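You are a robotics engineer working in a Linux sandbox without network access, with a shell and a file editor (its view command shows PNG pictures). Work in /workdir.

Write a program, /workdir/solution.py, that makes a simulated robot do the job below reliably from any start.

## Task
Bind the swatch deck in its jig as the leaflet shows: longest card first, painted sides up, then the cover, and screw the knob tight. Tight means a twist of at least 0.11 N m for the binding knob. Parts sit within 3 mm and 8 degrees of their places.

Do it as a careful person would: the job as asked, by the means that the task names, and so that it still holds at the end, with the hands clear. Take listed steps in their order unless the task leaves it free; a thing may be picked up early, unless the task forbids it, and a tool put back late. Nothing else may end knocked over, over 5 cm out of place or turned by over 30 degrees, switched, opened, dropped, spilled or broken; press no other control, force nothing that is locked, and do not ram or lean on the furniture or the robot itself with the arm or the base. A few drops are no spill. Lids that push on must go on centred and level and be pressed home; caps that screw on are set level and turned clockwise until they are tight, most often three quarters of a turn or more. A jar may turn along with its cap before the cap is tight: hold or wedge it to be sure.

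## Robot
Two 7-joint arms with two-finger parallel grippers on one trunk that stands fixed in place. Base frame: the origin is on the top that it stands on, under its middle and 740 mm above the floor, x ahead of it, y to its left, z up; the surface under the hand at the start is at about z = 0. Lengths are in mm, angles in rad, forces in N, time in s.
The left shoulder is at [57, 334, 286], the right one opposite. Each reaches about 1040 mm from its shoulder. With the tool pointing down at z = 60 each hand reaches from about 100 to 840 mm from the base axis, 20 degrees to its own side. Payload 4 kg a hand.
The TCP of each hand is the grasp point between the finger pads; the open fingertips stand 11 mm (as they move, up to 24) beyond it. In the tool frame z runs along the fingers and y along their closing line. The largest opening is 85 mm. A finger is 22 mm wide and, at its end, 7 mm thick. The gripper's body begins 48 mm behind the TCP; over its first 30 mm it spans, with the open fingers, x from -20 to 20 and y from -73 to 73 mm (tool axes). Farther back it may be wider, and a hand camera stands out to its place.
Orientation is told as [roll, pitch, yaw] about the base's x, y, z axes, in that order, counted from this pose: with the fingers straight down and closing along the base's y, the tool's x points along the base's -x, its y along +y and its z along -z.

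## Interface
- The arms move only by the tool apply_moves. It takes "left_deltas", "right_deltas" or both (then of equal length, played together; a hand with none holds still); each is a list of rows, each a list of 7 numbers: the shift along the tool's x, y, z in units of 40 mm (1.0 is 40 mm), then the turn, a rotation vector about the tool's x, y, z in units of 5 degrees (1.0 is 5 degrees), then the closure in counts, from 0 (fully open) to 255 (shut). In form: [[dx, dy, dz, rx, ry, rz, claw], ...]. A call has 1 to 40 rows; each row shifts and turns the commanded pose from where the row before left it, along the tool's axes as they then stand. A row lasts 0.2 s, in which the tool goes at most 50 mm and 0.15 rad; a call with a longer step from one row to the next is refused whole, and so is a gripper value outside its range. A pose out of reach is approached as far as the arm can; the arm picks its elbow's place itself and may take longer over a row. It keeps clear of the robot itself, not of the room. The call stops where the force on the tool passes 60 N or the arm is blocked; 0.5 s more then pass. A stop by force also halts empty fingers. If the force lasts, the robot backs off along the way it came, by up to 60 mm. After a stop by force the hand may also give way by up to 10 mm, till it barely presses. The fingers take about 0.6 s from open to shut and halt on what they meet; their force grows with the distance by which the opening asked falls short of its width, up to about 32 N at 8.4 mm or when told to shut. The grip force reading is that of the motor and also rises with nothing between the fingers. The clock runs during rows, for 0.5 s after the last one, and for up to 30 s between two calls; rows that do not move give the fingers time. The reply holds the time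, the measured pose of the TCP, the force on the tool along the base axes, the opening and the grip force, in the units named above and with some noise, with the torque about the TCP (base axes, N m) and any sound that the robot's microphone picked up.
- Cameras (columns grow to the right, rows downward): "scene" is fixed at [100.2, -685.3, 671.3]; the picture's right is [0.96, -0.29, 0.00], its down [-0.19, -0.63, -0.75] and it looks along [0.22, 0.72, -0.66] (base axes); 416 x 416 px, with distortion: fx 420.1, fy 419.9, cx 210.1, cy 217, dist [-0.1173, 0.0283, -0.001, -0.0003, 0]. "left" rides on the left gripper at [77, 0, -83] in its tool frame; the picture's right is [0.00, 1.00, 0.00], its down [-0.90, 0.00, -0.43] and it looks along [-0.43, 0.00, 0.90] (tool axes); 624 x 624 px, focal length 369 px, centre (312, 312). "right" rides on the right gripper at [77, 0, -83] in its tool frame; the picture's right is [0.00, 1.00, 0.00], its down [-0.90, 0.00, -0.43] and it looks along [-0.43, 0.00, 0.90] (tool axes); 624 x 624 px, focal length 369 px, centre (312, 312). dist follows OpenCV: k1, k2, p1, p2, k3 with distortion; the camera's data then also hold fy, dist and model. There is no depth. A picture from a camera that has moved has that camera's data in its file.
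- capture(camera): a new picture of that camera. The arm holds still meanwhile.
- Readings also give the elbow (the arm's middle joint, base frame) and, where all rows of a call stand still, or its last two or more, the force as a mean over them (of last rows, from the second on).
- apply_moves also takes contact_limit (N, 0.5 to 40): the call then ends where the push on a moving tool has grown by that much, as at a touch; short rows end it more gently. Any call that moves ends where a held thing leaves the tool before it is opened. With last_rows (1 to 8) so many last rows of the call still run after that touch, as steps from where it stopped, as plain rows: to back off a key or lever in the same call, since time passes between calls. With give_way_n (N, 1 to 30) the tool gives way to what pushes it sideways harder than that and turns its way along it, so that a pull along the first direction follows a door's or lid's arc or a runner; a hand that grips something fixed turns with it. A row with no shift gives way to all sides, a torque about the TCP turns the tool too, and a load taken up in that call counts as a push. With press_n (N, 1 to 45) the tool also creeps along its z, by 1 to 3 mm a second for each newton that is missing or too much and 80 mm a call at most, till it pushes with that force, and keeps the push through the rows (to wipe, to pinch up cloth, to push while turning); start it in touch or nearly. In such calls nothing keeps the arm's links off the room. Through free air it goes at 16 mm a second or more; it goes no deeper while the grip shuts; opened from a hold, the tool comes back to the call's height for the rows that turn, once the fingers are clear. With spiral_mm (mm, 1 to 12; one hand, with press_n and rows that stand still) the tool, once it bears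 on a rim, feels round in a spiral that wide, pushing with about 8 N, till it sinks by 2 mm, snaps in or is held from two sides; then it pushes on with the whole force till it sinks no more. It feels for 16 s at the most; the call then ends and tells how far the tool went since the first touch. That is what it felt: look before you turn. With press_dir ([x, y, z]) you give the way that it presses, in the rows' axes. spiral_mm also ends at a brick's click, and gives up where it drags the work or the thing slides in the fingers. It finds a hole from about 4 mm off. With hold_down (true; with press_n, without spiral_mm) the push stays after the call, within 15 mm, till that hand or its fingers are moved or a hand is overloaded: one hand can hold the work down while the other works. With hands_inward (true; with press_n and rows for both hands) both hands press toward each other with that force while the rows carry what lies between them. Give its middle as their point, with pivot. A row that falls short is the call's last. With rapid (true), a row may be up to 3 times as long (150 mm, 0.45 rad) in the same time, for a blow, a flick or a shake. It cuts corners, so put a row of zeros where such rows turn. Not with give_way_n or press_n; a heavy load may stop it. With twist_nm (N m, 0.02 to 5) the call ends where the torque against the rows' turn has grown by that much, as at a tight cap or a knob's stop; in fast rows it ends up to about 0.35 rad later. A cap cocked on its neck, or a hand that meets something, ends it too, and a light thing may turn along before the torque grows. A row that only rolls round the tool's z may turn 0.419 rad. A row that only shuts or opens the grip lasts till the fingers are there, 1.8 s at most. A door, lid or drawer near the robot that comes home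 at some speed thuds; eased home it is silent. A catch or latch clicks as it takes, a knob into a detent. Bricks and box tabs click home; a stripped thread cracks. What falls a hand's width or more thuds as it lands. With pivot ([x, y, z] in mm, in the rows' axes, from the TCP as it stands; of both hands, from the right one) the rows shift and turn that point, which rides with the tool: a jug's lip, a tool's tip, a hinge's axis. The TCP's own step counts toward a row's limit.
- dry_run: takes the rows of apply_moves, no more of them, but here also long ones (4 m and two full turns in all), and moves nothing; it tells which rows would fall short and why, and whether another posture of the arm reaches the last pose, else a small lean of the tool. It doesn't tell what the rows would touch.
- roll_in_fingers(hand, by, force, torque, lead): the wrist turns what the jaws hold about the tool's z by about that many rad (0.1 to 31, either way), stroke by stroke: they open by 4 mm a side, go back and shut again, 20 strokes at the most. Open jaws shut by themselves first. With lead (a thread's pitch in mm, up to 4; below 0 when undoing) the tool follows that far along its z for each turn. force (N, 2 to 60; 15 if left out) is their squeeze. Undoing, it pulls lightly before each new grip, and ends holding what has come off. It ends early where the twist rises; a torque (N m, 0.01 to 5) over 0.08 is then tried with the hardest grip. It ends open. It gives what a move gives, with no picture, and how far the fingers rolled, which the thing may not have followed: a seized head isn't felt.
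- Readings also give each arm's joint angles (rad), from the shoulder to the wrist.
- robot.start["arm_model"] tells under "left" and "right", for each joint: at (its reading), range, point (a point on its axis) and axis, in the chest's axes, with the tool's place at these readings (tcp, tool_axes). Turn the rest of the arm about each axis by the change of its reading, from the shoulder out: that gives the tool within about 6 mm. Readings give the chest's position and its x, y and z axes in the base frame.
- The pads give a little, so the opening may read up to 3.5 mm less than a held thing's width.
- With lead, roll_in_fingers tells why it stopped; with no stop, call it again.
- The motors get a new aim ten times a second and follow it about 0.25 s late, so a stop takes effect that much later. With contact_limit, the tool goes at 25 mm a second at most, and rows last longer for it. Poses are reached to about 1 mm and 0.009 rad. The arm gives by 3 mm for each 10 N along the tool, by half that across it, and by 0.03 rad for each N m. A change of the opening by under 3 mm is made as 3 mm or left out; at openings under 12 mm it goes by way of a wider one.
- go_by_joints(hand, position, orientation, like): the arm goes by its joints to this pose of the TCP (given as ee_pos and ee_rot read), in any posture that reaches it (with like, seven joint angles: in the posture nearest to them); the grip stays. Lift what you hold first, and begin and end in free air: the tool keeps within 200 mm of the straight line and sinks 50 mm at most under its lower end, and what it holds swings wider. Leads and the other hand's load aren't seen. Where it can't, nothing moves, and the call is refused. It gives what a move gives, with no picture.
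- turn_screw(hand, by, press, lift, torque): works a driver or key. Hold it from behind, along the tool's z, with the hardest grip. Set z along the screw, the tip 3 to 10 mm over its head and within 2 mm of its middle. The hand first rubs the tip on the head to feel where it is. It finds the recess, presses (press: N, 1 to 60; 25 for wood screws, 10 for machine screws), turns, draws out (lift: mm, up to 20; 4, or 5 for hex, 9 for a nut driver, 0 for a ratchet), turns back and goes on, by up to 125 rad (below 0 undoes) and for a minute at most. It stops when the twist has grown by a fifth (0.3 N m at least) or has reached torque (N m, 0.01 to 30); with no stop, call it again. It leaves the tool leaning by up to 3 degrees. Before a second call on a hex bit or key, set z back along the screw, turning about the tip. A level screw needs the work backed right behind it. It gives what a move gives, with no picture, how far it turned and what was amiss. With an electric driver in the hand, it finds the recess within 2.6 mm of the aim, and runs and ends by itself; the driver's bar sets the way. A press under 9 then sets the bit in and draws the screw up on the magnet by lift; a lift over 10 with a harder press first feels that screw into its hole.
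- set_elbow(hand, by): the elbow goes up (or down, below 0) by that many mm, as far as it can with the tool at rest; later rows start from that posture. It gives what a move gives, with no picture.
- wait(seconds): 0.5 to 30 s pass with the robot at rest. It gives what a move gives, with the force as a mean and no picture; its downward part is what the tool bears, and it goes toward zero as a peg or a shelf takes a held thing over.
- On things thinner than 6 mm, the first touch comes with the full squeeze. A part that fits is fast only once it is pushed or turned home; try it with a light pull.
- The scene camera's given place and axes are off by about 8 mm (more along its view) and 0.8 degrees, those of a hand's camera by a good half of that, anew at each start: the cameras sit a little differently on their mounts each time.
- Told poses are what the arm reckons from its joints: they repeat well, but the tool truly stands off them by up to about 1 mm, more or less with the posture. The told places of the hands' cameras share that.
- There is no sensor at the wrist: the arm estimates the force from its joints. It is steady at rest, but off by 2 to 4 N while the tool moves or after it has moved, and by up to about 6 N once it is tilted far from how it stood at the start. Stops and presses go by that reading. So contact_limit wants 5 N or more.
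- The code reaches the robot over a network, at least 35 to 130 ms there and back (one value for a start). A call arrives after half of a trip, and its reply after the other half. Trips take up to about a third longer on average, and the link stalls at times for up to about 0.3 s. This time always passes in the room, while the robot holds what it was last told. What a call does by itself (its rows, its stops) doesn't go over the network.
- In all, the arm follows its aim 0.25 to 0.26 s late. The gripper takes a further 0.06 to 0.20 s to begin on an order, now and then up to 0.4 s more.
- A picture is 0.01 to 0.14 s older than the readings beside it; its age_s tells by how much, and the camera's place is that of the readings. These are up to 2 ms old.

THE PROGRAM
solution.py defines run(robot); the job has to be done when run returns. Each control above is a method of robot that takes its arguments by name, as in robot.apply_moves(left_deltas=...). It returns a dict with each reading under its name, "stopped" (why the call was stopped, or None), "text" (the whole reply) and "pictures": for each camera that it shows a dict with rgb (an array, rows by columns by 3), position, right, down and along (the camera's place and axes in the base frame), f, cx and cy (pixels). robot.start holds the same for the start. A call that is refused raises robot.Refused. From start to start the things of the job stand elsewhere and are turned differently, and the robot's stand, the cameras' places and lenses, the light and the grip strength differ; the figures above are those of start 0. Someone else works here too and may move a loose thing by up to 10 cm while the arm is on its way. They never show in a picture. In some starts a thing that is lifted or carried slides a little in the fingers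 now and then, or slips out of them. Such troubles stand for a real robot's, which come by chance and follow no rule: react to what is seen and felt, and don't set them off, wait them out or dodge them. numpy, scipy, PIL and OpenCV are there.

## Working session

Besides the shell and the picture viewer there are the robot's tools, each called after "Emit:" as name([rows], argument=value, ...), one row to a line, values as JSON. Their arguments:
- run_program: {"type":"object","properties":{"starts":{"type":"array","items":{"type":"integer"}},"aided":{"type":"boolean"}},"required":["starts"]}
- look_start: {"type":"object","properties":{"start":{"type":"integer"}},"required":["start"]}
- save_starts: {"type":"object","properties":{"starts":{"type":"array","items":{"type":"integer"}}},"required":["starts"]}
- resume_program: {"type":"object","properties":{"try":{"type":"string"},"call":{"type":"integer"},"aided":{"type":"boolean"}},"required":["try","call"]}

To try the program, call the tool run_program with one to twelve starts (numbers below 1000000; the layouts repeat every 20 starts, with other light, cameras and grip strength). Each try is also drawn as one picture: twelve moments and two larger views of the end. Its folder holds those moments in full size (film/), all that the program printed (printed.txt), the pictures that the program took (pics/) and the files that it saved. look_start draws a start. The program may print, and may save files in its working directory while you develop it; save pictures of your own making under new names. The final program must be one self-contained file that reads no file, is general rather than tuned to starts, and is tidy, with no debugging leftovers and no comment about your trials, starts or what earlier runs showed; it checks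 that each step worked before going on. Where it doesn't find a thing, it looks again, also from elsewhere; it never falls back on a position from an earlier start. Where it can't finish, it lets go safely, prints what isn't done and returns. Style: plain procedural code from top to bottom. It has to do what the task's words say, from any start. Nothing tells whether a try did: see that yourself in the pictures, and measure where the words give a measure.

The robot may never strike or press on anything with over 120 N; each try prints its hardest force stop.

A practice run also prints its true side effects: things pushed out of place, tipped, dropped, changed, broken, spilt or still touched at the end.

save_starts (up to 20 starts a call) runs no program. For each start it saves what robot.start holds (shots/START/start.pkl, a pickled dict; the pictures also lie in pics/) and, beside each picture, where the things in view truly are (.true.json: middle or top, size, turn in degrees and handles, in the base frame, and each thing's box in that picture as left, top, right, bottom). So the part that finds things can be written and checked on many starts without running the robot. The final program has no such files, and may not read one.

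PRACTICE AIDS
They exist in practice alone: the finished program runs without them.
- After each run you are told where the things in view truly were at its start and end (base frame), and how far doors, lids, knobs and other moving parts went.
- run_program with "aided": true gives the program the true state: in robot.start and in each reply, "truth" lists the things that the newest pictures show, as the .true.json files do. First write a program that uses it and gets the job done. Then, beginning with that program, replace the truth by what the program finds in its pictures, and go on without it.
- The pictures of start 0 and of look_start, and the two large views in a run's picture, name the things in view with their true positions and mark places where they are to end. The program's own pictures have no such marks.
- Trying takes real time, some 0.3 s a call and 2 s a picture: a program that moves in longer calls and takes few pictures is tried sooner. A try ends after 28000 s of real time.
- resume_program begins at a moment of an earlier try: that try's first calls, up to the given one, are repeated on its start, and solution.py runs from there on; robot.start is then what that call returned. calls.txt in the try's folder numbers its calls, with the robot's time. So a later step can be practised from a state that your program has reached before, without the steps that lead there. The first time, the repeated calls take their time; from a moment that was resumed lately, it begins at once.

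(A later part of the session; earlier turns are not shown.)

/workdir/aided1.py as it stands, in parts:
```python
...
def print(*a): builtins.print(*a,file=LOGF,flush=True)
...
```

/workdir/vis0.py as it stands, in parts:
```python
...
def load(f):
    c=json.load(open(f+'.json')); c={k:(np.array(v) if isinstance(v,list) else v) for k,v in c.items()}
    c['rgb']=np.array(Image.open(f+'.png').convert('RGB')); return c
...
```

```bash
cd /workdir && cat vis0.py slides.py mont.py && python3 slides.py runs/011_start* 2>&1 | tail -60
```

```text
import json,numpy as np,cv2
from PIL import Image
def load(f):
    c=json.load(open(f+'.json')); c={k:(np.array(v) if isinstance(v,list) else v) for k,v in c.items()}
    c['rgb']=np.array(Image.open(f+'.png').convert('RGB')); return c
def proj(c,P):
    d=np.asarray(P,float)-c['position']; z=d@c['along']
    return np.stack([c['cx']+c['f']*(d@c['right'])/z,c['cy']+c['f']*(d@c['down'])/z],-1)
def ray(c,u,v):
    d=c['along']+(u-c['cx'])/c['f']*c['right']+(v-c['cy'])/c['f']*c['down']; return d/np.linalg.norm(d)
def plane(c,o,a,b,na,nb,s,grid=10):
    # rows along a, cols along b
    i,j=np.mgrid[0:int(na*s),0:int(nb*s)]
    P=np.array(o)+i[...,None]/s*np.array(a)+j[...,None]/s*np.array(b)
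    uv=proj(c,P).astype(np.float32)-0.5
    im=cv2.remap(c['rgb'],uv[...,0],uv[...,1],cv2.INTER_CUBIC)
    if grid:
        for k in range(0,int(na),grid): im[int(k*s),::4]=(255,0,0)
        for k in range(0,int(nb),grid): im[::4,int(k*s)]=(255,0,0)
    return im
import sys,re,numpy as np
for d in sys.argv[1:]:
    cur=None; seq=[]; out=[]
    for l in open(d+'/log.txt'):
        m=re.search(r'TRUE (.*?) c \[(.*?)\] yaw (\S+) tilt (\S+) z \[(.*?)\] in tool \[(.*?)\]',l)
        if 'MOVED' in l or 'LOST' in l or 'stopped in' in l and 'move' in l: out.append('   '+l.strip()[:60]+l.strip()[-150:])
        if not m: continue
        if m[1]!=cur:
            if cur: out.append('%-12s'%cur[:12]+' '.join(seq))
            cur=m[1]; seq=[]
        v=np.array(m[6].split(),float)
        if v[2]<50: seq.append('(%.1f %.1f t%s)'%(v[0],v[2],m[4]))
    out.append('%-12s'%cur[:12]+' '.join(seq))
    print(d); print('\n'.join(out))
import sys
from PIL import Image
out=sys.argv[1]; cols=int(sys.argv[2]); fs=sys.argv[3:]
ims=[Image.open(f).convert('RGB') for f in fs]
w=max(i.width for i in ims); h=max(i.height for i in ims)
im=Image.new('RGB',(w*cols,h*((len(ims)+cols-1)//cols)))
for k,i in enumerate(ims): im.paste(i,((k%cols)*w,(k//cols)*h))
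im.save(out)
lemon swatch(-12.8 16.5 t1) (-13.0 16.7 t1) (-13.1 15.9 t1) (-13.1 16.2 t1) (-13.5 16.5 t1)
deck cover  (-18.9 14.7 t2) (-19.1 15.1 t2) (-18.3 15.1 t2) (-18.2 15.2 t2) (-18.4 14.7 t2)
   move [ 375. -107.   78.] err [ 0.7 -0.4  7.6] [2. 0. 0.] t 2 7 (right hand): the force on the tool changed by as much as was asked; the commanded pose now lies on the row's line, as far along as the tool got []
binding knob(0.1 22.0 t0) (0.0 22.5 t0) (-0.3 22.6 t0)
runs/011_start7
umber swatch(1.0 16.0 t2) (1.0 15.7 t2) (0.5 15.6 t2) (1.4 16.0 t2) (1.6 15.1 t2)
sienna swatc(-0.1 15.8 t1) (-0.8 15.6 t1) (-0.5 15.9 t1) (-0.9 15.8 t1) (0.0 15.9 t1)
sap swatch c(0.5 16.0 t2) (0.2 15.5 t2) (0.4 16.1 t2) (0.7 16.4 t2) (0.6 15.8 t2)
leaf swatch (0.4 15.8 t1) (0.6 15.5 t1) (1.0 15.6 t1) (0.2 15.2 t1) (0.2 15.5 t1)
viridian swa(0.4 16.0 t2) (0.1 15.6 t2) (0.3 15.3 t2) (-0.3 15.3 t2) (0.1 15.4 t2)
cerulean swa(-0.3 16.3 t1) (-0.5 16.3 t1) (-0.5 16.6 t1) (0.4 16.4 t1) (-0.0 16.4 t1)
ultramarine (0.2 16.1 t1) (-0.4 15.4 t1) (0.2 15.3 t1) (0.0 15.3 t1) (0.6 15.3 t1)
violet swatc(-0.3 15.9 t1) (-0.7 15.2 t1) (-0.5 15.1 t1) (-0.1 15.2 t1) (-0.4 14.9 t1)
rose swatch (0.1 16.3 t2) (-0.7 15.7 t2) (-0.2 16.4 t2) (-0.5 16.1 t2) (-0.1 16.2 t2)
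alizarin swa(-2.2 16.2 t1) (-1.6 15.8 t1) (-1.8 16.0 t1) (-1.7 15.6 t1) (-2.0 16.4 t1)
burnt orange(-4.6 16.1 t1) (-4.8 16.2 t1) (-5.1 15.3 t1) (-3.9 16.1 t1) (-4.4 15.5 t1)
gold swatch (-8.0 16.7 t1) (-7.9 16.4 t1) (-7.8 16.3 t1) (-7.6 17.1 t1) (-7.4 16.5 t1)
lemon swatch(-13.6 15.6 t1) (-13.5 15.1 t1) (-13.7 14.9 t1) (-13.7 15.7 t1) (-12.9 15.8 t1)
deck cover  (-17.4 15.0 t2) (-17.3 15.4 t2) (-18.2 14.6 t2) (-17.5 15.3 t2) (-17.8 15.0 t2)
   move [425.  -7.  78.] err [0.3 0.7 7.1] [-2.  0. -2.] t 236. 7 (right hand): the force on the tool changed by as much as was asked; the commanded pose now lies on the row's line, as far along as the tool got []
binding knob(0.1 21.3 t1) (-0.1 22.1 t1) (0.3 22.1 t0)
runs/011_start8
umber swatch(0.8 16.3 t1) (0.4 16.1 t1) (0.6 16.6 t1) (1.4 16.2 t1) (0.9 16.3 t1)
sienna swatc(0.2 15.9 t1) (0.4 16.0 t1) (0.5 15.8 t1) (-0.4 15.7 t1) (-0.2 15.5 t1)
sap swatch c(0.6 15.4 t1) (-0.1 15.7 t1) (1.1 14.9 t1) (0.7 15.1 t1) (0.0 15.9 t1)
leaf swatch (-0.1 16.6 t1) (-0.3 16.4 t1) (0.3 16.4 t1) (0.6 16.7 t1) (0.3 16.4 t1)
viridian swa(0.0 16.0 t1) (-0.4 15.7 t1) (0.3 15.4 t1) (-0.5 16.0 t1) (-0.1 15.8 t1)
cerulean swa(0.3 16.1 t1) (-0.4 15.5 t1) (0.2 15.6 t1) (0.1 16.0 t1) (0.3 15.4 t7)
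ultramarine (-0.3 15.4 t1) (0.1 14.9 t1) (-0.0 14.8 t1) (0.2 15.2 t1) (-0.9 15.4 t1)
violet swatc(-0.0 16.7 t1) (0.3 16.7 t1) (-0.5 16.8 t1) (0.4 16.2 t1) (0.3 16.7 t1)
rose swatch (1.3 18.3 t1) (0.8 18.4 t1) (1.2 17.6 t1) (1.4 18.1 t1) (1.6 17.6 t1)
alizarin swa(-1.3 16.0 t0) (-1.2 15.9 t0) (-1.5 16.1 t0) (-1.8 16.2 t0) (-1.4 15.9 t0)
burnt orange(-5.0 15.9 t1) (-4.7 16.5 t1) (-5.2 16.0 t1) (-4.7 15.4 t1) (-5.4 15.9 t1)
gold swatch (-7.3 16.8 t1) (-7.3 16.1 t1) (-7.7 16.0 t1) (-7.5 17.0 t1) (-7.3 16.2 t1)
lemon swatch(-12.7 15.9 t1) (-13.1 15.5 t1) (-12.8 15.6 t1) (-13.1 15.9 t1) (-13.2 15.7 t1)
deck cover  (-18.2 14.6 t2) (-18.1 15.2 t2) (-17.9 14.8 t2) (-18.6 15.0 t2) (-17.8 15.2 t2)
   move [375. -57.  78.] err [0.5 0.  7.2] [ 4. -2.  0.] t 235. 6 (right hand): the force on the tool changed by as much as was asked; the commanded pose now lies on the row's line, as far along as the tool got []
binding knob(0.0 21.3 t0) (-0.2 21.3 t0) (0.5 22.2 t0)
runs/011_start9
umber swatch(0.3 15.6 t1) (-0.4 15.5 t1) (0.3 15.4 t1) (-0.1 15.4 t1) (0.0 18.1 t0)
sienna swatc(-0.3 16.3 t1) (-0.2 16.1 t1) (-0.2 16.2 t1) (-0.6 16.0 t1) (-0.1 16.4 t1)
sap swatch c(0.7 16.0 t2) (0.2 15.4 t2) (0.9 16.0 t2) (0.9 15.7 t2) (0.5 15.5 t2)
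   move [314. -57.  51.] err [ 0.9 -0.4 14.8] [-2. -3. -2.] t 8 5 (right hand): the force on the tool changed by as much as was asked; the commanded pose now lies on the row's line, as far along as the tool got []
leaf swatch (-0.3 16.6 t1) (0.1 16.1 t1) (-0.6 16.4 t1) (-0.1 15.9 t1) (-0.1 15.8 t2)
viridian swa(0.1 16.3 t1) (-0.1 16.0 t1) (-0.3 16.5 t1) (-0.2 15.9 t1) (0.1 16.5 t1)
   move [322. -57.  55.] err [ 1.1 -0.4 11.6] [-3. -2. -0.] t 1 5 (right hand): the force on the tool changed by as much as was asked; the commanded pose now lies on the row's line, as far along as the tool got []
cerulean swa(-0.4 15.8 t2) (-0.0 15.4 t2) (-0.9 15.5 t3) (-0.8 15.2 t3) (-0.9 17.6 t1)
ultramarine (0.1 16.1 t1) (0.3 15.9 t1) (0.4 15.4 t0) (-0.2 16.2 t0) (0.1 15.4 t1)
violet swatc(-0.1 16.5 t0) (-0.4 16.4 t0) (0.3 16.6 t0) (0.2 16.4 t0) (-0.6 16.4 t0)
rose swatch (1.1 18.6 t1) (0.8 17.6 t2) (0.3 17.6 t3) (0.6 17.6 t3) (0.2 18.0 t3)
alizarin swa(-1.1 15.6 t1) (-0.6 15.8 t2) (-0.6 15.3 t2) (-1.3 15.9 t2) (-0.9 15.4 t2)
burnt orange(-5.1 16.2 t0) (-4.9 15.8 t0) (-5.0 16.0 t0) (-5.0 16.3 t0) (-5.5 16.3 t0)
   move [344.9 -57.   69.4] err [-0.6  0.1  5.4] [-2. -8.  1.]  3 (right hand): the force on the tool changed by as much as was asked; the commanded pose now lies on the row's line, as far along as the tool got []
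gold swatch (-6.5 17.2 t1) (-6.4 17.2 t2) (-6.0 16.8 t1) (-6.4 17.2 t1) (-5.7 16.9 t2)
   move [337. -57.  69.] err [ 0.5 -0.2  7.1] [-2. -3. -0.] t 2 3 (right hand): the force on the tool changed by as much as was asked; the commanded pose now lies on the row's line, as far along as the tool got []
lemon swatch(-12.6 16.3 t2) (-13.1 15.7 t2) (-12.6 15.9 t2) (-12.7 15.6 t2) (-12.5 16.1 t2)
   move [337. -57.  71.] err [-0.2  0.3  6.3] [0. 2. 0.] t 221. 2 (right hand): the force on the tool changed by as much as was asked; the commanded pose now lies on the row's line, as far along as the tool got []
deck cover  (-18.2 14.5 t1) (-18.5 15.2 t1) (-18.3 15.1 t1) (-18.3 15.2 t1) (-18.2 14.3 t1) (40.2 48.4 t11)
   move [375. -57.  78.] err [-0.1 -0.2 14.5] [ 2. -2.  0.] t 2 3 (right hand): the force on the tool changed by as much as was asked; the commanded pose now lies on the row's line, as far along as the tool got []
binding knob(-0.1 21.0 t0) (-0.1 21.5 t0) (-0.1 21.5 t0)
```

```bash
cd /workdir && head -40 runs/011_start11/log.txt | cut -c1-260; echo; grep -n "err" runs/011_start12/log.txt | head -30 | cut -c1-220
```

```text
move [400. 450. 320.] err [ 0.3 -0.1 -0.4] [-4. -2.  5.] t 3.3 [400.3, 449.9, 319.6] [-0.004, -0.002, 0.005] F [1.9, 0.9, 0.3] T [-0.01, 0.15, 0.21] w 85.1 0.1 None []
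move [394.3 -40.  272.1] err [  2.6 -13.4   2.4] [  5. -23.  -5.] t 6.1 [396.9, -53.4, 274.5] [0.005, 0.417, -0.003] F [-0.5, -1.4, 2.5] T [0.31, -0.12, -0.1] w 85.1 0.1 None []
: [[1.0, 0.0, 0.0], [0.0, 1.0, 0.0], [0.0, 0.0, 1.0]]
move [ 389.3 -297.   178.1] err [-1.1 -0.4 -0. ] [-2.  0. -4.] t 8.4 [388.2, -297.4, 178.1] [-0.002, 0.44, -0.005] F [-2.5, 0.2, 2.4] T [0.12, -0.27, -0.02] w 85.1 0.1 None []
move [389.3  33.  178.1] err [  0.3 -76.2  -0.2] [ 2.  4. -1.] t 10.8 [389.6, -43.2, 177.9] [0.002, 0.444, 0.0] F [-3.3, -1.6, 1.3] T [0.4, -0.42, -0.15] w 85.1 0.0 None []
: [[1.0, 0.0001, 0.0], [-0.0001, 1.0, 0.0], [0.0, 0.0, 1.0]]
move [ 335. -107.  166.] err [ 0.  -1.4 -0.2] [ 4. -5.  0.] t 12.6 [335.0, -108.4, 165.8] [0.004, -0.005, 0.0] F [-1.6, 0.3, -0.1] T [-0.09, -0.08, 0.01] w 85.1 0.1 None []
move [ 335. -107.  166.] err [-0.4 -0.6  0. ] [ 0.  0. -2.] t 15.9 [334.6, -107.6, 166.0] [0.0, 0.0, 1.569] F [-1.1, 1.2, -0.3] T [-0.13, 0.06, 0.01] w 85.1 0.0 None []
move [ 335. -107.  166.] err [-2.  -1.7 -0.2] [    3.    -5. -1135.] t 17.8 [333.0, -108.7, 165.8] [-0.005, 0.002, 2.007] F [-2.5, 0.0, -0.6] T [-0.02, -0.24, 0.22] w 85.1 0.0 None []
move [ 335. -107.  166.] err [-0.6 -2.1 -0.6] [   1.   -6. -797.] t 20.6 [334.4, -109.1, 165.4] [-0.005, -0.003, 0.773] F [-0.6, 0.6, -0.6] T [-0.07, -0.04, 0.02] w 85.1 0.1 None []
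move [ 335. -107.  166.] err [-0.1 -1.6 -0.6] [   3.   -5. -555.] t 23.4 [334.9, -108.6, 165.4] [0.005, 0.433, -0.553] F [0.3, -0.3, 2.2] T [-0.25, 0.12, -0.03] w 85.1 0.0 None []
move [ 405. -107.  101.] err [ -5.1 -27.9  -0.2] [   4.    5. -384.] t 24.9 [399.9, -134.9, 100.8] [0.003, 0.006, -0.384] F [-1.9, 1.7, 0.8] T [-0.26, -0.03, -0.02] w 85.1 0.0 None []
: [[1.0, 0.0, 0.0], [0.0, 1.0, 0.0], [0.0, 0.0, 1.0]]
move [374.8 -23.   93.5] err [  2.4 -12.7   0.8] [-14. -66. -47.] t 27.6 [377.2, -35.7, 94.3] [-0.014, 0.422, -0.053] F [-0.8, -1.1, 1.6] T [0.33, -0.07, 0.01] w 50.4 0.0 None []
: [[1.0, 0.0001, 0.0], [-0.0001, 1.0, 0.0], [0.0, 0.0, 1.0]]
TRUE umber swatch card c [354.0, -23.0, 15.0] yaw -90.0 tilt 0 z [14.0, 16.0] in tool [-10.7  12.6  81.9]
move [364.8 -23.   45.5] err [ 10.9 -12.2  45.5] [-12. -52. -45.] t 28.6 [375.7, -35.2, 91.0] [-0.012, 0.436, -0.05] F [0.3, 0.5, 1.9] T [0.06, 0.18, 0.17] w 50.4 0.0 None []
: [[1.0, 0.0, 0.0], [0.0, 1.0, 0.0], [0.0, 0.0, 1.0]]
move [364.8 -23.   33.5] err [  9.  -11.3  45.5] [ -4. -45. -38.] t 30.0 [373.8, -34.3, 79.0] [-0.004, 0.444, -0.04] F [-1.9, 1.1, 2.7] T [0.04, -0.17, 0.27] w 50.4 0.1 None []
: [[1.0, 0.0, 0.0], [0.0, 1.0, 0.0], [0.0, 0.0, 1.0]]
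grip 255 t 31.6 [373.9, -34.3, 79.0] [-0.004, 0.444, -0.04] F [-1.9, 1.0, 2.7] T [0.05, -0.16, 0.26] w 0.0 34.0 None []
TRUE umber swatch card c [354.0, -23.0, 15.0] yaw -90.0 tilt 0 z [14.0, 16.0] in tool [-9.1 10.8 66.5]
move [364.8 -23.   93.5] err [  9.2 -11.5 -13.4] [ -4. -45. -38.] t 32.4 [374.0, -34.5, 80.1] [-0.004, 0.444, -0.04] F [-1.7, 1.1, 2.2] T [0.14, -0.21, 0.14] w 0.0 34.2 None []
: [[1.0, 0.0, 0.0], [0.0, 1.0, 0.0], [0.0, 0.0, 1.0]]
TRUE umber swatch card c [354.0, -23.0, 15.0] yaw -90.0 tilt 0 z [14.0, 16.0] in tool [-9.5 11.  67.5]
TRUE umber swatch card c [354.0, -23.0, 15.0] yaw -90.0 tilt 0 z [14.0, 16.0] in tool [-9.5 11.  67.5]
TRUE umber swatch card c [354.0, -23.0, 15.0] yaw -90.0 tilt 0 z [14.0, 16.0] in tool [-9.5 11.  67.5]
LOST umber swatch card
move [374.  -34.5 120.1] err [  0.5  -1.7 -10.1] [  8.  -9. -17.] t 34.1 [374.5, -36.2, 110.0] [0.009, 0.48, -0.013] F [-1.3, 0.0, 1.7] T [0.1, -0.17, -0.15] w 84.8 0.0 None []
: [[1.0, 0.0, 0.0], [0.0, 1.0, 0.0], [0.0, 0.0, 1.0]]
TRUE umber swatch card c [354.0, -23.0, 15.0] yaw -90.0 tilt 0 z [14.0, 16.0] in tool [-25.5  12.1  93.9]
move [418.3 -23.  107.1] err [-40.6 -13.1   3.1] [ 14.  35. -14.] t 35.1 [377.7, -36.1, 110.2] [0.015, 0.475, -0.007] F [0.1, 1.9, 0.5] T [-0.24, 0.11, 0.07] w 84.8 0.0 None []
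: [[1.0, 0.0, 0.0], [0.0, 1.0, 0.0], [0.0, 0.0, 1.0]]
TRUE umber swatch card c [354.0, -23.0, 15.0] yaw -90.0 tilt 0 z [14.0, 16.0] in tool [-22.4  11.5  95.7]
move [ 268.8 -257.    92.8] err [-1.3  0.8  0. ] [ 2. -6. -7.] t 37.7 [267.5, -256.2, 92.8] [0.002, 0.203, -0.007] F [-3.0, 1.3, 1.6] T [-0.26, -0.26, -0.01] w 49.9 0.1 None []
TRUE sienna swatch card c [254.0, -257.0, 15.0] yaw -90.0 tilt 0 z [14.0, 16.0] in tool [-2.5 -1.1 78.9]
move [ 258.8 -257.    44.8] err [-1.1  0.9 -0.6] [-3.  2.  1.] t 38.9 [257.7, -256.1, 44.2] [-0.003, 0.211, 0.0] F [-2.3, 1.4, 1.8] T [-0.12, -0.14, 0.04] w 49.9 0.0 None []
move [ 258.8 -257.    32.8] err [-0.3  0.3  0.4] [-3.  1.  1.] t 40.1 [258.5, -256.7, 33.2] [-0.003, 0.21, 0.0] F [-2.0, -0.7, 1.9] T [0.06, -0.21, 0.06] w 49.9 0.1 None []
grip 255 t 41.3 [258.4, -256.7, 33.1] [-0.003, 0.21, 0.002] F [-2.1, -0.8, 1.9] T [0.06, -0.22, 0.04] w 36.0 42.3 None []
TRUE sienna swatch card c [254.0, -257.0, 15.0] yaw -90.0 tilt 1 z [14.0, 16.0] in tool [ 0.5 -0.2 18.6]

1:move [400. 450. 320.] err [0.1 0.4 0.3] [-3. -4.  2.] t 2.9 [400.1, 450.4, 320.3] [-0.003, -0.004, 0.002] F [0.0, -0.7, 0.4] T [-0.04, -0.1, -0.06] w 85.2 0.0 None []
2:move [394.3 -40.  272.1] err [  1.3 -14.2   3. ] [ -0. -23.  -2.] t 5.8 [395.6, -54.2, 275.1] [0.0, 0.417, -0.002] F [-1.1, 0.8, 0.4] T [-0.04, 0.17, -0.02] w 85.2 0.0 None []
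4:move [ 439.3 -297.   178.1] err [-0.5 -0.9 -1.1] [1. 2. 1.] t 8.1 [438.8, -297.9, 177.0] [0.001, 0.442, 0.001] F [0.9, -0.8, -0.3] T [0.04, 0.54, -0.16] w 85.2 0.1 None []
5:move [439.3  33.  178.1] err [  0.1 -91.   -0.2] [-0.  2.  1.] t 10.4 [439.4, -58.0, 177.9] [0.0, 0.442, 0.001] F [-1.3, 1.2, 1.4] T [-0.28, 0.0, -0.09] w 85.2 0.1 None []
7:move [ 385. -107.  166.] err [-0.1 -1.3 -0.5] [ 6. -0. -4.] t 11.9 [384.9, -108.3, 165.5] [0.006, 0.0, -0.004] F [-2.4, 1.0, 0.5] T [-0.26, -0.28, -0.11] w 85.2 0.1 None []
8:move [ 385. -107.  166.] err [-0.4 -0.3 -0.2] [-0.  2.  0.] t 15.2 [384.6, -107.3, 165.8] [0.002, 0.0, 1.571] F [-0.9, -1.6, -1.3] T [0.14, 0.13, 0.03] w 85.2 0.2 None []
9:move [ 385. -107.  166.] err [-0.5 -0.8 -0.6] [-2.000e+00  1.000e+00 -1.318e+03] t 16.6 [384.5, -107.8, 165.4] [0.002, 0.0, 1.824] F [-2.8, 1.0, -0.2] T [-0.11, -0.23, 0.05] w 85.2 0.1 None []
10:move [ 385. -107.  166.] err [-0.3 -1.2 -0.5] [  -6.   -2. -924.] t 19.4 [384.7, -108.2, 165.5] [-0.004, 0.004, 0.646] F [1.0, -0.2, 0.0] T [0.06, 0.32, 0.0] w 85.2 0.1 None []
11:move [ 385. -107.  166.] err [-0.4 -1.  -0.5] [   1.   -4. -643.] t 22.2 [384.6, -108.0, 165.5] [0.002, 0.433, -0.642] F [0.0, -0.3, 0.6] T [0.04, 0.03, -0.14] w 85.2 0.0 None []
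12:move [ 455. -107.  101.] err [ -7.9 -30.3  -0.8] [  -1.    5. -450.] t 23.8 [447.1, -137.3, 100.2] [-0.002, 0.005, -0.45] F [-0.3, -0.4, -2.7] T [0.19, 0.15, 0.15] w 85.2 0.0 None []
14:move [424.8 -23.   93.5] err [  5.1 -19.1   1.3] [-16. -78. -78.] t 26.5 [429.9, -42.1, 94.8] [-0.014, 0.41, -0.084] F [-3.3, -0.1, -0.4] T [-0.08, 0.07, -0.09] w 50.1 0.0 None []
17:move [414.8 -23.   45.5] err [ 14.7 -18.4  48. ] [-16. -80. -78.] t 27.4 [429.5, -41.4, 93.5] [-0.014, 0.408, -0.084] F [-1.5, 0.2, 0.3] T [-0.25, 0.04, 0.09] w 50.1 0.1 None []
19:move [414.8 -23.   33.5] err [ 13.3 -18.   53.6] [ -4. -72. -69.] t 28.6 [428.1, -41.0, 87.1] [-0.002, 0.417, -0.07] F [-1.7, -0.9, 1.4] T [0.01, 0.0, -0.04] w 50.4 0.0 None []
23:move [414.8 -23.   93.5] err [ 13.4 -18.   -6.4] [ -4. -72. -69.] t 30.8 [428.2, -41.0, 87.1] [-0.002, 0.417, -0.07] F [-1.7, -1.1, 1.5] T [0.05, 0.0, -0.06] w 0.0 35.4 None []
29:move [428.2 -41.  127.1] err [  0.7  -1.  -29.5] [  3. -54. -61.] t 32.3 [428.9, -42.0, 97.6] [0.005, 0.435, -0.059] F [-0.1, 0.5, -0.2] T [-0.06, 0.26, -0.03] w 84.8 0.0 None []
32:move [468.3 -23.  107.1] err [-37.1 -18.7  -9.7] [  3.  -5. -61.] t 33.2 [431.2, -41.7, 97.4] [0.004, 0.435, -0.059] F [-1.3, 1.2, -0.1] T [-0.3, 0.21, -0.15] w 84.8 0.1 None []
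35:move [ 314. -257.   91.] err [-0.8 -0.4  0.2] [ 3. -5.  2.] t 35.6 [313.2, -257.4, 91.2] [0.003, -0.005, 0.002] F [-1.3, -0.4, -0.1] T [0.2, 0.01, 0.03] w 50.1 0.0 None []
37:move [ 304. -257.   43.] err [-0.7 -0.4  0.3] [-0.  2.  2.] t 36.9 [303.3, -257.4, 43.3] [0.0, 0.002, 0.002] F [-1.0, -0.8, 0.5] T [0.2, 0.26, -0.02] w 50.1 0.0 None []
38:move [ 304. -257.   31.] err [ 0.1 -0.5  0.4] [0. 2. 0.] t 38.3 [304.1, -257.5, 31.4] [0.0, 0.002, 0.0] F [-1.1, 0.6, 0.5] T [-0.1, 0.04, 0.14] w 50.1 0.1 None []
41:move [ 304. -257.   91.] err [ 0.6 -0.3  0.9] [-2. -0.  2.] t 40.3 [304.6, -257.3, 91.9] [-0.002, 0.0, 0.002] F [-0.5, -1.1, -0.3] T [0.13, 0.42, -0.01] w 36.0 43.7 None []
43:move [ 435. -167.   91.] err [-0.1  0.4 -0.5] [-2.  2.  2.] t 41.9 [434.9, -166.6, 90.5] [-0.002, 0.002, 0.002] F [-0.7, -1.1, -0.3] T [0.44, -0.01, -0.08] w 36.0 43.9 None []
45:move [ 356. -107.   78.] err [ 0.3  0.7 -0.5] [-0.  2.  2.] t 43.4 [356.3, -106.3, 77.5] [0.0, 0.002, 0.002] F [-1.9, -1.1, 0.7] T [0.16, -0.04, 0.13] w 36.0 43.9 None []
47:move [ 356. -107.   45.] err [ 0.6  0.1 19.2] [-0. -2. -1.] t 45.3 [356.6, -106.9, 64.2] [0.0, -0.002, -0.001] F [-1.4, -0.2, -2.6] T [0.04, 0.1, -0.08] w 36.0 43.7 stopped in row 6 (right hand): the force on the tool
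52:move [ 445. -107.  106.] err [ 0.5 -0.2  0.3] [-2.  5. -2.] t 47.9 [445.5, -107.2, 106.3] [-0.002, 0.005, -0.002] F [-0.2, 0.8, 0.7] T [0.01, 0.19, -0.08] w 44.5 0.0 None []
54:move [ 422. -389.   91.] err [-0.8  0.8  0.1] [ 4.  4. -2.] t 50.5 [421.2, -388.2, 91.1] [0.004, 0.004, -0.002] F [-1.1, -0.4, -1.2] T [0.09, 0.04, 0.17] w 50.4 0.0 None []
56:move [ 412. -389.   43.] err [0.1 0.2 0.2] [-2.  5. -2.] t 51.7 [412.1, -388.8, 43.2] [-0.002, 0.005, -0.002] F [-0.5, 0.7, 0.2] T [-0.02, 0.16, 0.06] w 50.4 0.0 None []
57:move [ 412. -389.   31.] err [-0.6 -0.3  0.2] [-2.  4. -2.] t 53.1 [411.4, -389.3, 31.2] [-0.002, 0.004, -0.002] F [-1.6, -0.9, 0.8] T [0.26, -0.03, -0.23] w 50.4 0.1 None []
60:move [ 412. -389.   91.] err [ 0.  -0.5  0.8] [-0. -1. -2.] t 55.8 [412.0, -389.5, 91.8] [0.0, -0.001, -0.002] F [-1.2, 0.3, 1.2] T [0.05, 0.03, -0.25] w 36.0 43.1 None []
62:move [ 435. -167.   91.] err [-1.1  0.9  0.4] [ 0. -5.  5.] t 57.7 [433.9, -166.1, 91.4] [0.0, -0.005, 0.005] F [0.1, 0.3, 1.4] T [0.13, 0.22, 0.05] w 36.0 43.6 None []
64:move [ 360. -107.   78.] err [-1.  -0.1  0.4] [ 0. -3.  5.] t 59.2 [359.0, -107.1, 78.4] [0.0, -0.003, 0.005] F [-0.8, -0.3, 0.8] T [0.13, 0.17, 0.13] w 36.0 43.7 None []
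```

```bash
cd /workdir && python3 - <<'E'
import pickle,numpy as np
for i in range(20):
    s=pickle.load(open(f'shots/{i}/start.pkl','rb'))
    print(i,s['right_ee_pos'],s['right_ee_rot'],s['right_joint angles'],s['right_elbow'],'|',s['left_ee_pos'],s['left_joint angles'])
s=pickle.load(open('shots/0/start.pkl','rb'))
print(s.keys()); print(s['arm_model'])
E
ls runs/011_start11; head -20 runs/011_start11/calls.txt | cut -c1-200
```

```text
0 [436.9, -142.5, 333.7] [0.0, 0.0, 0.002] [-0.01, 0.333, -0.663, 1.445, 0.204, 1.433, 2.487] [193.9, -338.2, 684.8] | [463.4, 284.3, 267.9] [-0.696, 0.583, -1.293, 1.644, 0.572, 1.354, 2.459]
1 [458.1, -39.3, 265.8] [0.0, 0.0, 0.0] [0.518, 0.48, -0.176, 1.372, 0.086, 1.299, 2.443] [230.0, -239.1, 660.0] | [448.5, 306.9, 266.2] [-0.777, 0.51, -1.25, 1.698, 0.501, 1.302, 2.567]
2 [449.5, -95.0, 252.5] [-0.002, 0.001, 0.003] [0.194, 0.449, -0.52, 1.527, 0.23, 1.229, 2.395] [237.0, -302.0, 665.8] | [537.0, 413.3, 291.1] [0.384, 0.543, 0.958, 1.379, -0.445, 1.442, -2.588]
3 [437.2, -323.3, 263.3] [0.0, 0.0, 0.0] [-0.89, 0.754, -1.618, 1.738, 0.757, 1.48, 2.311] [229.1, -558.0, 597.2] | [537.5, 80.4, 315.4] [0.225, 0.616, -0.527, 1.047, 0.295, 1.545, 2.464]
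4 [446.0, -112.5, 286.8] [0.0, 0.0, 0.0] [0.105, 0.405, -0.599, 1.491, 0.232, 1.318, 2.416] [222.2, -319.0, 674.1] | [527.9, 419.9, 307.9] [0.372, 0.511, 0.944, 1.36, -0.408, 1.475, -2.592]
5 [483.1, -249.6, 267.8] [0.0, -0.001, 0.0] [-0.543, 0.599, -1.203, 1.567, 0.567, 1.368, 2.423] [254.1, -458.1, 637.1] | [415.5, 197.4, 295.4] [-0.14, 0.246, -0.623, 1.667, 0.15, 1.279, 2.627]
6 [450.3, -305.1, 314.7] [0.002, -0.002, -0.002] [-0.826, 0.634, -1.534, 1.578, 0.634, 1.541, 2.421] [216.9, -517.0, 629.0] | [540.7, 55.6, 326.8] [0.347, 0.634, -0.379, 0.942, 0.222, 1.599, 2.489]
7 [428.4, -167.6, 335.4] [0.0, -0.002, 0.0] [-0.164, 0.309, -0.791, 1.496, 0.22, 1.428, 2.508] [180.9, -357.0, 688.1] | [387.9, 246.8, 337.3] [-0.588, 0.148, -0.953, 1.667, 0.122, 1.389, 2.759]
8 [502.9, -206.8, 265.9] [0.0, -0.002, 0.0] [-0.281, 0.541, -0.895, 1.478, 0.428, 1.325, 2.494] [262.0, -396.0, 649.1] | [431.3, 159.8, 271.3] [-0.047, 0.344, -0.648, 1.637, 0.216, 1.234, 2.498]
9 [482.5, -250.0, 331.8] [0.0, -0.002, 0.0] [-0.518, 0.51, -1.159, 1.414, 0.464, 1.513, 2.524] [229.0, -437.1, 656.1] | [439.4, 133.7, 256.2] [0.0, 0.412, -0.682, 1.609, 0.272, 1.218, 2.407]
10 [526.8, -259.2, 251.2] [0.002, 0.002, 0.0] [-0.407, 0.609, -0.948, 1.461, 0.497, 1.326, 2.567] [274.0, -431.1, 634.0] | [432.1, 156.5, 257.2] [-0.12, 0.394, -0.778, 1.658, 0.293, 1.21, 2.417]
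11 [417.0, -348.5, 318.4] [0.0, 0.0, 0.0] [2.035, -0.705, 1.33, 1.716, 0.681, 1.613, 2.4] [189.1, -564.8, 609.9] | [537.3, 83.2, 347.2] [0.283, 0.593, -0.415, 0.955, 0.227, 1.63, 2.519]
12 [419.7, -345.3, 325.4] [0.0, -0.002, 0.0] [2.044, -0.684, 1.342, 1.691, 0.665, 1.62, 2.416] [188.1, -557.8, 616.0] | [536.5, 87.1, 299.9] [0.204, 0.613, -0.529, 1.107, 0.295, 1.492, 2.466]
13 [450.1, -95.0, 292.8] [0.0, -0.002, 0.002] [0.197, 0.415, -0.52, 1.438, 0.209, 1.342, 2.416] [225.1, -303.1, 672.1] | [502.4, 325.0, 278.1] [-0.651, 0.565, -1.093, 1.504, 0.504, 1.381, 2.669]
14 [461.9, -287.2, 352.2] [0.0, -0.002, 0.0] [-0.719, 0.52, -1.365, 1.436, 0.51, 1.585, 2.534] [207.0, -472.0, 654.0] | [425.4, 173.9, 286.8] [-0.098, 0.304, -0.661, 1.637, 0.194, 1.267, 2.541]
15 [463.6, -283.6, 339.1] [0.0, -0.002, 0.0] [-0.71, 0.552, -1.388, 1.466, 0.543, 1.564, 2.491] [216.8, -478.9, 647.2] | [426.2, 172.5, 260.8] [-0.093, 0.333, -0.663, 1.689, 0.218, 1.194, 2.515]
16 [485.4, -309.3, 288.7] [0.0, -0.002, -0.002] [-0.675, 0.541, -1.162, 1.534, 0.501, 1.396, 2.616] [219.1, -469.9, 649.9] | [538.6, 74.2, 326.4] [0.264, 0.618, -0.482, 0.997, 0.271, 1.581, 2.478]
17 [373.6, -40.3, 325.3] [0.0, 0.0, 0.0] [0.604, 0.293, -0.19, 1.457, 0.056, 1.396, 2.346] [162.2, -266.0, 689.0] | [465.7, 395.5, 300.6] [0.274, 0.278, 0.579, 1.592, -0.155, 1.319, -2.817]
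18 [418.1, -191.3, 328.9] [0.002, -0.002, 0.0] [-0.288, 0.274, -0.855, 1.567, 0.209, 1.393, 2.557] [162.8, -367.9, 692.0] | [425.9, 173.2, 274.5] [-0.138, 0.33, -0.724, 1.66, 0.23, 1.237, 2.505]
19 [490.1, -235.2, 287.8] [0.0, -0.002, 0.0] [-0.456, 0.552, -1.103, 1.491, 0.496, 1.4, 2.471] [250.0, -433.0, 647.0] | [440.7, 130.9, 276.5] [0.131, 0.361, -0.49, 1.562, 0.175, 1.262, 2.494]
dict_keys(['stopped', 'text', 'time', 'left_ee_pos', 'left_ee_rot', 'left_wrist_force', 'left_torque', 'left_gripper_width', 'left_grasp_force', 'left_joint angles', 'left_elbow', 'right_ee_pos', 'right_ee_rot', 'right_wrist_force', 'right_torque', 'right_gripper_width', 'right_grasp_force', 'right_joint angles', 'right_elbow', 'chest position', 'chest axes', 'pictures', 'arm_model'])
{'left': {'at': [-0.69586, 0.58259, -1.29259, 1.64445, 0.57264, 1.35525, 2.45952], 'range': [[-3.05433, 3.05433], [-2.19911, 2.19911], [-3.05433, 3.05433], [0.03491, 2.53073], [-3.05433, 3.05433], [-2.04204, 2.04204], [-3.05433, 3.05433]], 'point': [[60.0, 330.0, -128.3], [56.6, 334.1, 0.0], [141.3, 413.2, 175.7], [227.3, 482.8, 354.8], [382.7, 349.9, 313.9], [463.1, 284.6, 291.5], [463.2, 284.3, 124.0]], 'axis': [[0.0, 0.0, -1.0], [-0.641, 0.7675, 0.0], [0.4222, 0.3526, 0.8351], [0.4402, 0.7255, -0.529], [0.7592, -0.6153, -0.2122], [0.6298, 0.7768, 0.0006], [0.0018, -0.0007, -1.0]], 'slides': [False, False, False, False, False, False, False], 'tcp': [463.5, 284.2, -18.0], 'tool_axes': [[-1.0, -0.0008, -0.0018], [-0.0008, 1.0, -0.0007], [0.0018, -0.0007, -1.0]]}, 'right': {'at': [-0.01012, 0.33301, -0.6641, 1.44461, 0.2042, 1.43326, 2.48727], 'range': [[-3.05433, 3.05433], [-2.19911, 2.19911], [-3.05433, 3.05433], [0.03491, 2.53073], [-3.05433, 3.05433], [-2.04204, 2.04204], [-3.05433, 3.05433]], 'point': [[60.0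, -330.0, -128.3], [59.9, -335.4, 0.0], [128.6, -342.4, 198.9], [193.8, -338.1, 399.0], [353.8, -207.2, 371.8], [436.9, -143.2, 357.4], [436.9, -142.9, 189.9]], 'axis': [[0.0, 0.0, 1.0], [0.0101, 1.0, 0.0], [-0.3269, 0.0033, -0.9451], [-0.5745, 0.7933, 0.2015], [-0.7856, -0.6035, 0.1364], [-0.6092, 0.793, 0.0006], [-0.0002, -0.0009, 1.0]], 'slides': [False, False, False, False, False, False, False], 'tcp': [436.9, -142.8, 47.9], 'tool_axes': [[-1.0, -0.0008, -0.0002], [-0.0008, 1.0, 0.0009], [0.0002, 0.0009, -1.0]]}}
calls.txt
film
film.png
log.pkl
log.txt
pics
printed.txt
solution.py
1 3.3 s apply_moves
2 6.1 s apply_moves
3 6.2 s capture
4 8.4 s apply_moves
5 8.5 s capture
6 10.8 s apply_moves
7 11.0 s capture
8 12.6 s apply_moves
9 12.7 s capture
10 15.9 s apply_moves
11 16.1 s capture
12 17.8 s apply_moves
13 17.9 s capture
14 20.6 s apply_moves
15 23.4 s apply_moves
16 23.5 s capture
17 24.9 s apply_moves
18 25.1 s capture
19 25.2 s dry_run
20 25.3 s dry_run
```

```bash
cd /workdir
d=runs/011_start0/pics; ls $d | head -30; python3 - <<'E'
import pickle
L=pickle.load(open('/workdir/runs/011_start0/log.pkl','rb'))
print([ (i,l['tag']) for i,l in enumerate(L)][:20])
E
python3 mont.py m.png 3 $(ls $d/*_right.png | sed -n '2,4p;5,7p')
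```

```text
000_left.json
000_left.png
000_right.json
000_right.png
000_scene.json
000_scene.png
003_right.json
003_right.png
006_right.json
006_right.png
008_right.json
008_right.png
010_right.json
010_right.png
013_right.json
013_right.png
015_right.json
015_right.png
019_right.json
019_right.png
021_right.json
021_right.png
024_right.json
024_right.png
031_right.json
031_right.png
033_right.json
033_right.png
038_right.json
038_right.png
[(0, 'overview'), (1, 'survey'), (2, 'survey'), (3, 'calib'), (4, 'calib'), (5, 'calib'), (6, 'calib'), (7, 'jig'), (8, 'above umber swatch card'), (9, 'beside umber swatch card'), (10, 'hover umber swatch card'), (11, 'placed umber swatch card'), (12, 'above sienna swatch card'), (13, 'beside sienna swatch card'), (14, 'hover sienna swatch card'), (15, 'placed sienna swatch card'), (16, 'above sap swatch card'), (17, 'beside sap swatch card'), (18, 'hover sap swatch card'), (19, 'placed sap swatch card')]
```

View /workdir/m.png

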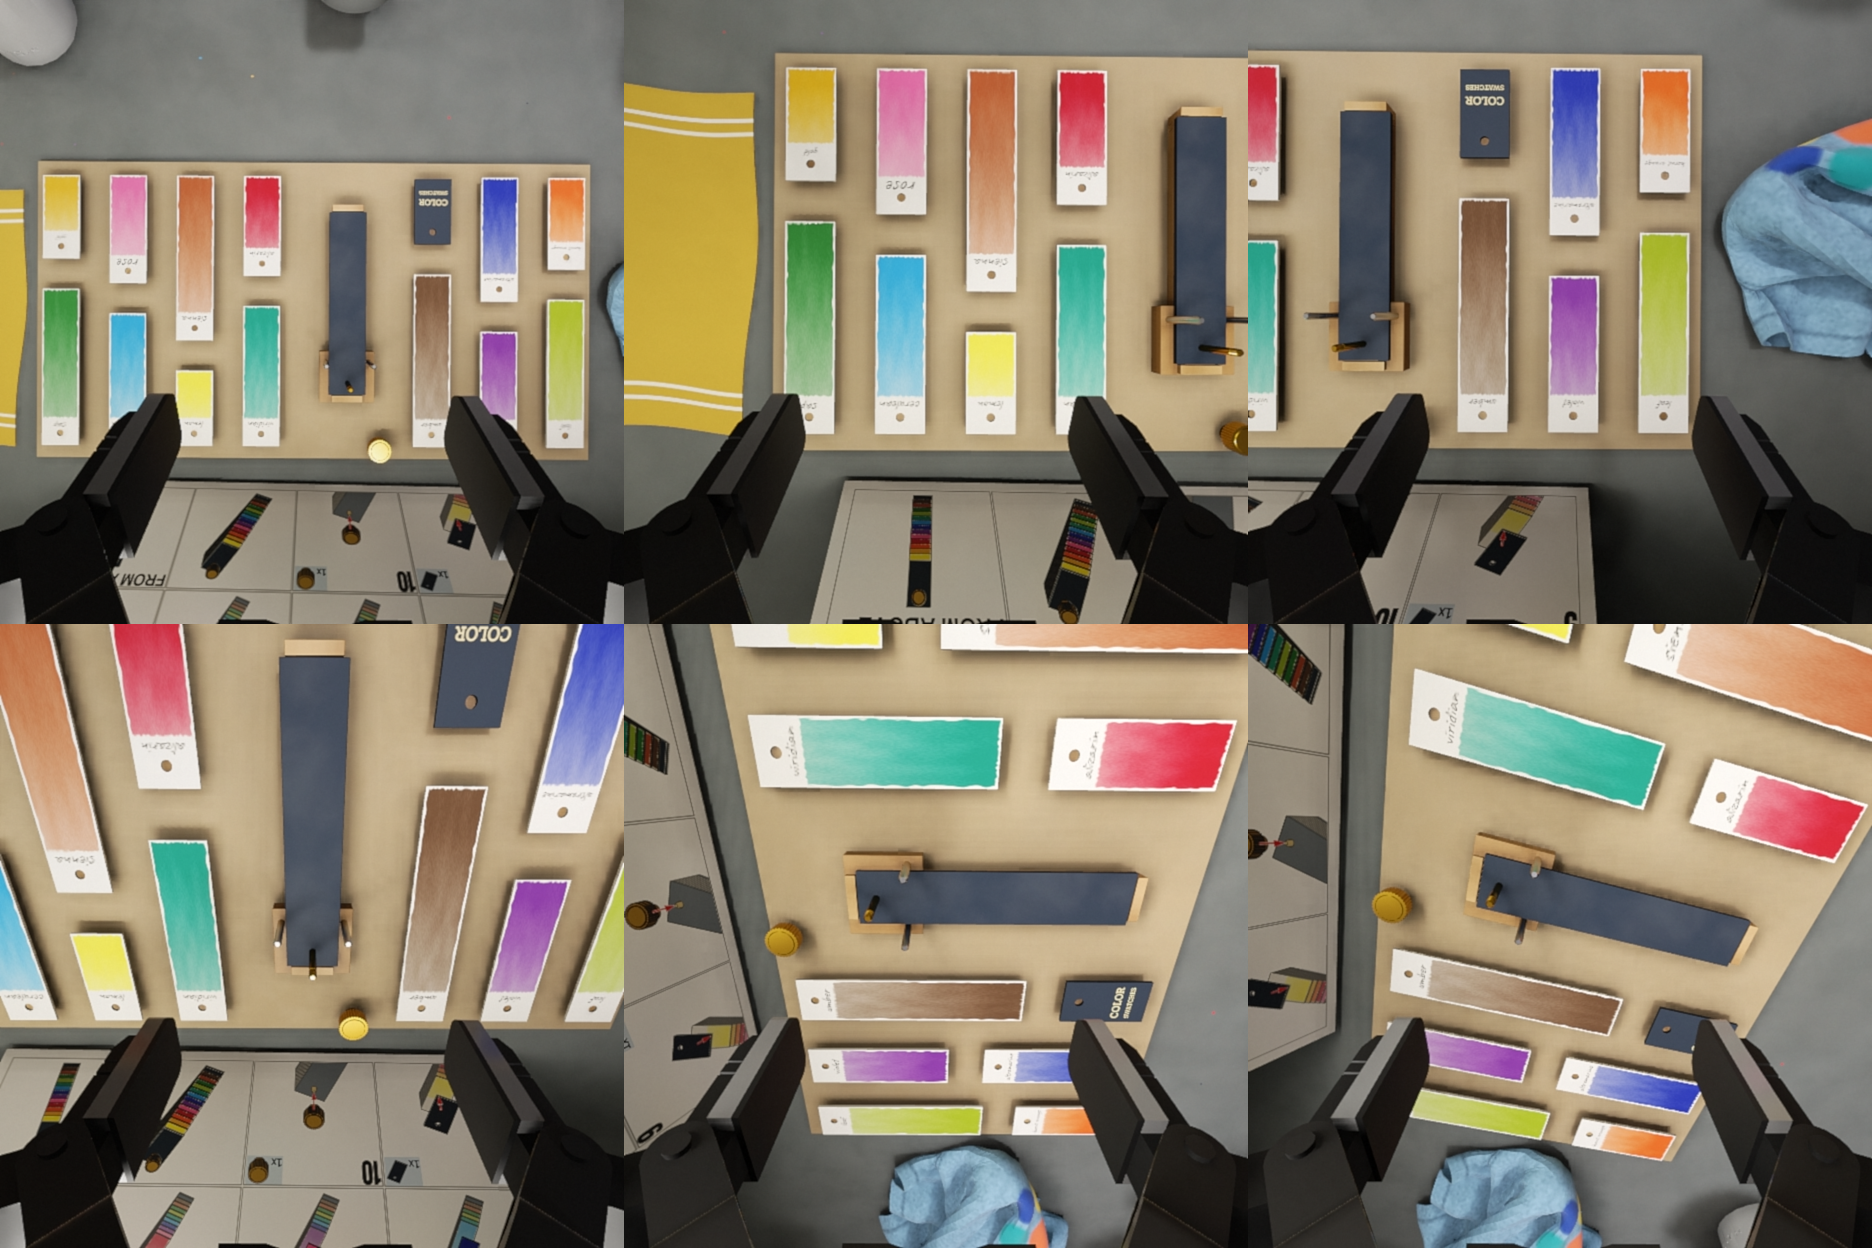

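```bash
cd /workdir && head -14 runs/011_start0/log.txt | cut -c1-200; d=runs/011_start0/pics; python3 mont.py m.png 3 $(ls $d/*_right.png | sed -n '9,14p'); grep -h "allow a turn" -r runs/*/printed.txt | head -5 | cut -c1-300
```

```text
move [400. 450. 320.] err [ 0.9 -0.7 -0.6] [ 0. -2.  2.] t 2.4 [400.9, 449.3, 319.4] [0.0, -0.002, 0.002] F [-0.2, 0.3, -1.5] T [-0.04, 0.04, 0.01] w 85.0 0.0 None []
move [394.3 -40.  272.1] err [-0.3 -0.4  0.2] [-4. -2. -1.] t 3.9 [394.0, -40.4, 272.3] [-0.004, 0.438, -0.003] F [-0.1, -2.3, -1.3] T [0.32, 0.3, -0.18] w 85.0 0.1 None []
move [ 439.3 -197.   178.1] err [-0.9 -0.4 -0.9] [ 5.  2. -4.] t 5.6 [438.4, -197.4, 177.2] [0.005, 0.442, -0.002] F [-1.9, 0.2, -2.3] T [-0.24, 0.25, 0.03] w 85.0 0.0 None []
move [439.3 133.  178.1] err [-0.3  0.3 -0.2] [ 2.  2. -1.] t 8.2 [439.0, 133.3, 177.9] [0.002, 0.442, 0.0] F [-0.4, -0.6, -1.0] T [0.24, 0.11, -0.17] w 85.0 0.0 None []
move [385.  -7. 166.] err [1.2 0.3 1.1] [ 3. -2. -3.] t 10.1 [386.2, -6.7, 167.1] [0.003, -0.002, -0.003] F [-1.4, -0.2, 0.6] T [-0.05, 0.03, -0.09] w 85.0 0.4 None []
move [385.  -7. 166.] err [1.3 0.6 0.9] [3. 5. 0.] t 13.3 [386.3, -6.4, 166.9] [0.005, -0.003, 1.571] F [0.0, 0.0, -1.3] T [-0.03, 0.0, -0.15] w 85.0 0.1 None []
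move [385.  -7. 166.] err [-0.7  0.  -0.3] [-1.000e+00 -2.000e+00 -1.326e+03] t 14.8 [384.3, -7.0, 165.7] [0.0, 0.002, 1.816] F [0.0, -1.8, -1.6] T [0.37, -0.02, -0.04] w 85.0 0.1 None []
move [385.  -7. 166.] err [-0.5 -0.2 -0.3] [  -5.   -5. -924.] t 17.4 [384.5, -7.2, 165.7] [-0.006, 0.002, 0.646] F [0.3, -1.0, 0.4] T [0.37, 0.22, -0.17] w 85.0 0.1 None []
move [385.  -7. 166.] err [-0.3  0.1 -0.1] [   1.   -2. -648.] t 20.2 [384.7, -6.9, 165.9] [0.002, 0.435, -0.647] F [-0.3, -1.4, -1.8] T [0.21, 0.24, -0.24] w 85.0 0.0 None []
move [455.  -7. 101.] err [ -7.6 -30.9  -0.2] [   3.    4. -456.] t 21.6 [447.4, -37.9, 100.8] [0.002, 0.005, -0.456] F [-0.9, -0.3, -0.7] T [-0.16, -0.1, -0.01] w 85.0 0.0 None []
: [[1.0, 0.0, 0.0], [0.0, 1.0, 0.0], [0.0, 0.0, 1.0]]
move [414.  77.  91.] err [-0.2  0.  -0.3] [-7. -0.  2.] t 23.5 [413.8, 77.0, 90.7] [-0.007, 0.0, 0.002] F [0.1, -1.6, -0.8] T [0.14, -0.02, -0.06] w 50.4 0.1 None []
TRUE umber swatch card c [404.0, 77.0, 15.0] yaw -90.0 tilt 0 z [14.0, 16.0] in tool [ 9.8  0.5 75.7]
move [404.  77.  43.] err [-0.2 -0.1 -0.3] [-5.  0. -2.] t 24.5 [403.8, 76.9, 42.7] [-0.005, 0.0, -0.002] F [-0.7, -1.0, -0.9] T [0.13, -0.01, 0.09] w 50.0 0.1 None []
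right joints allow a turn about the tool's z of: [5.411, -2.094]
right joints allow a turn about the tool's z of: [4.712, -2.269]
```

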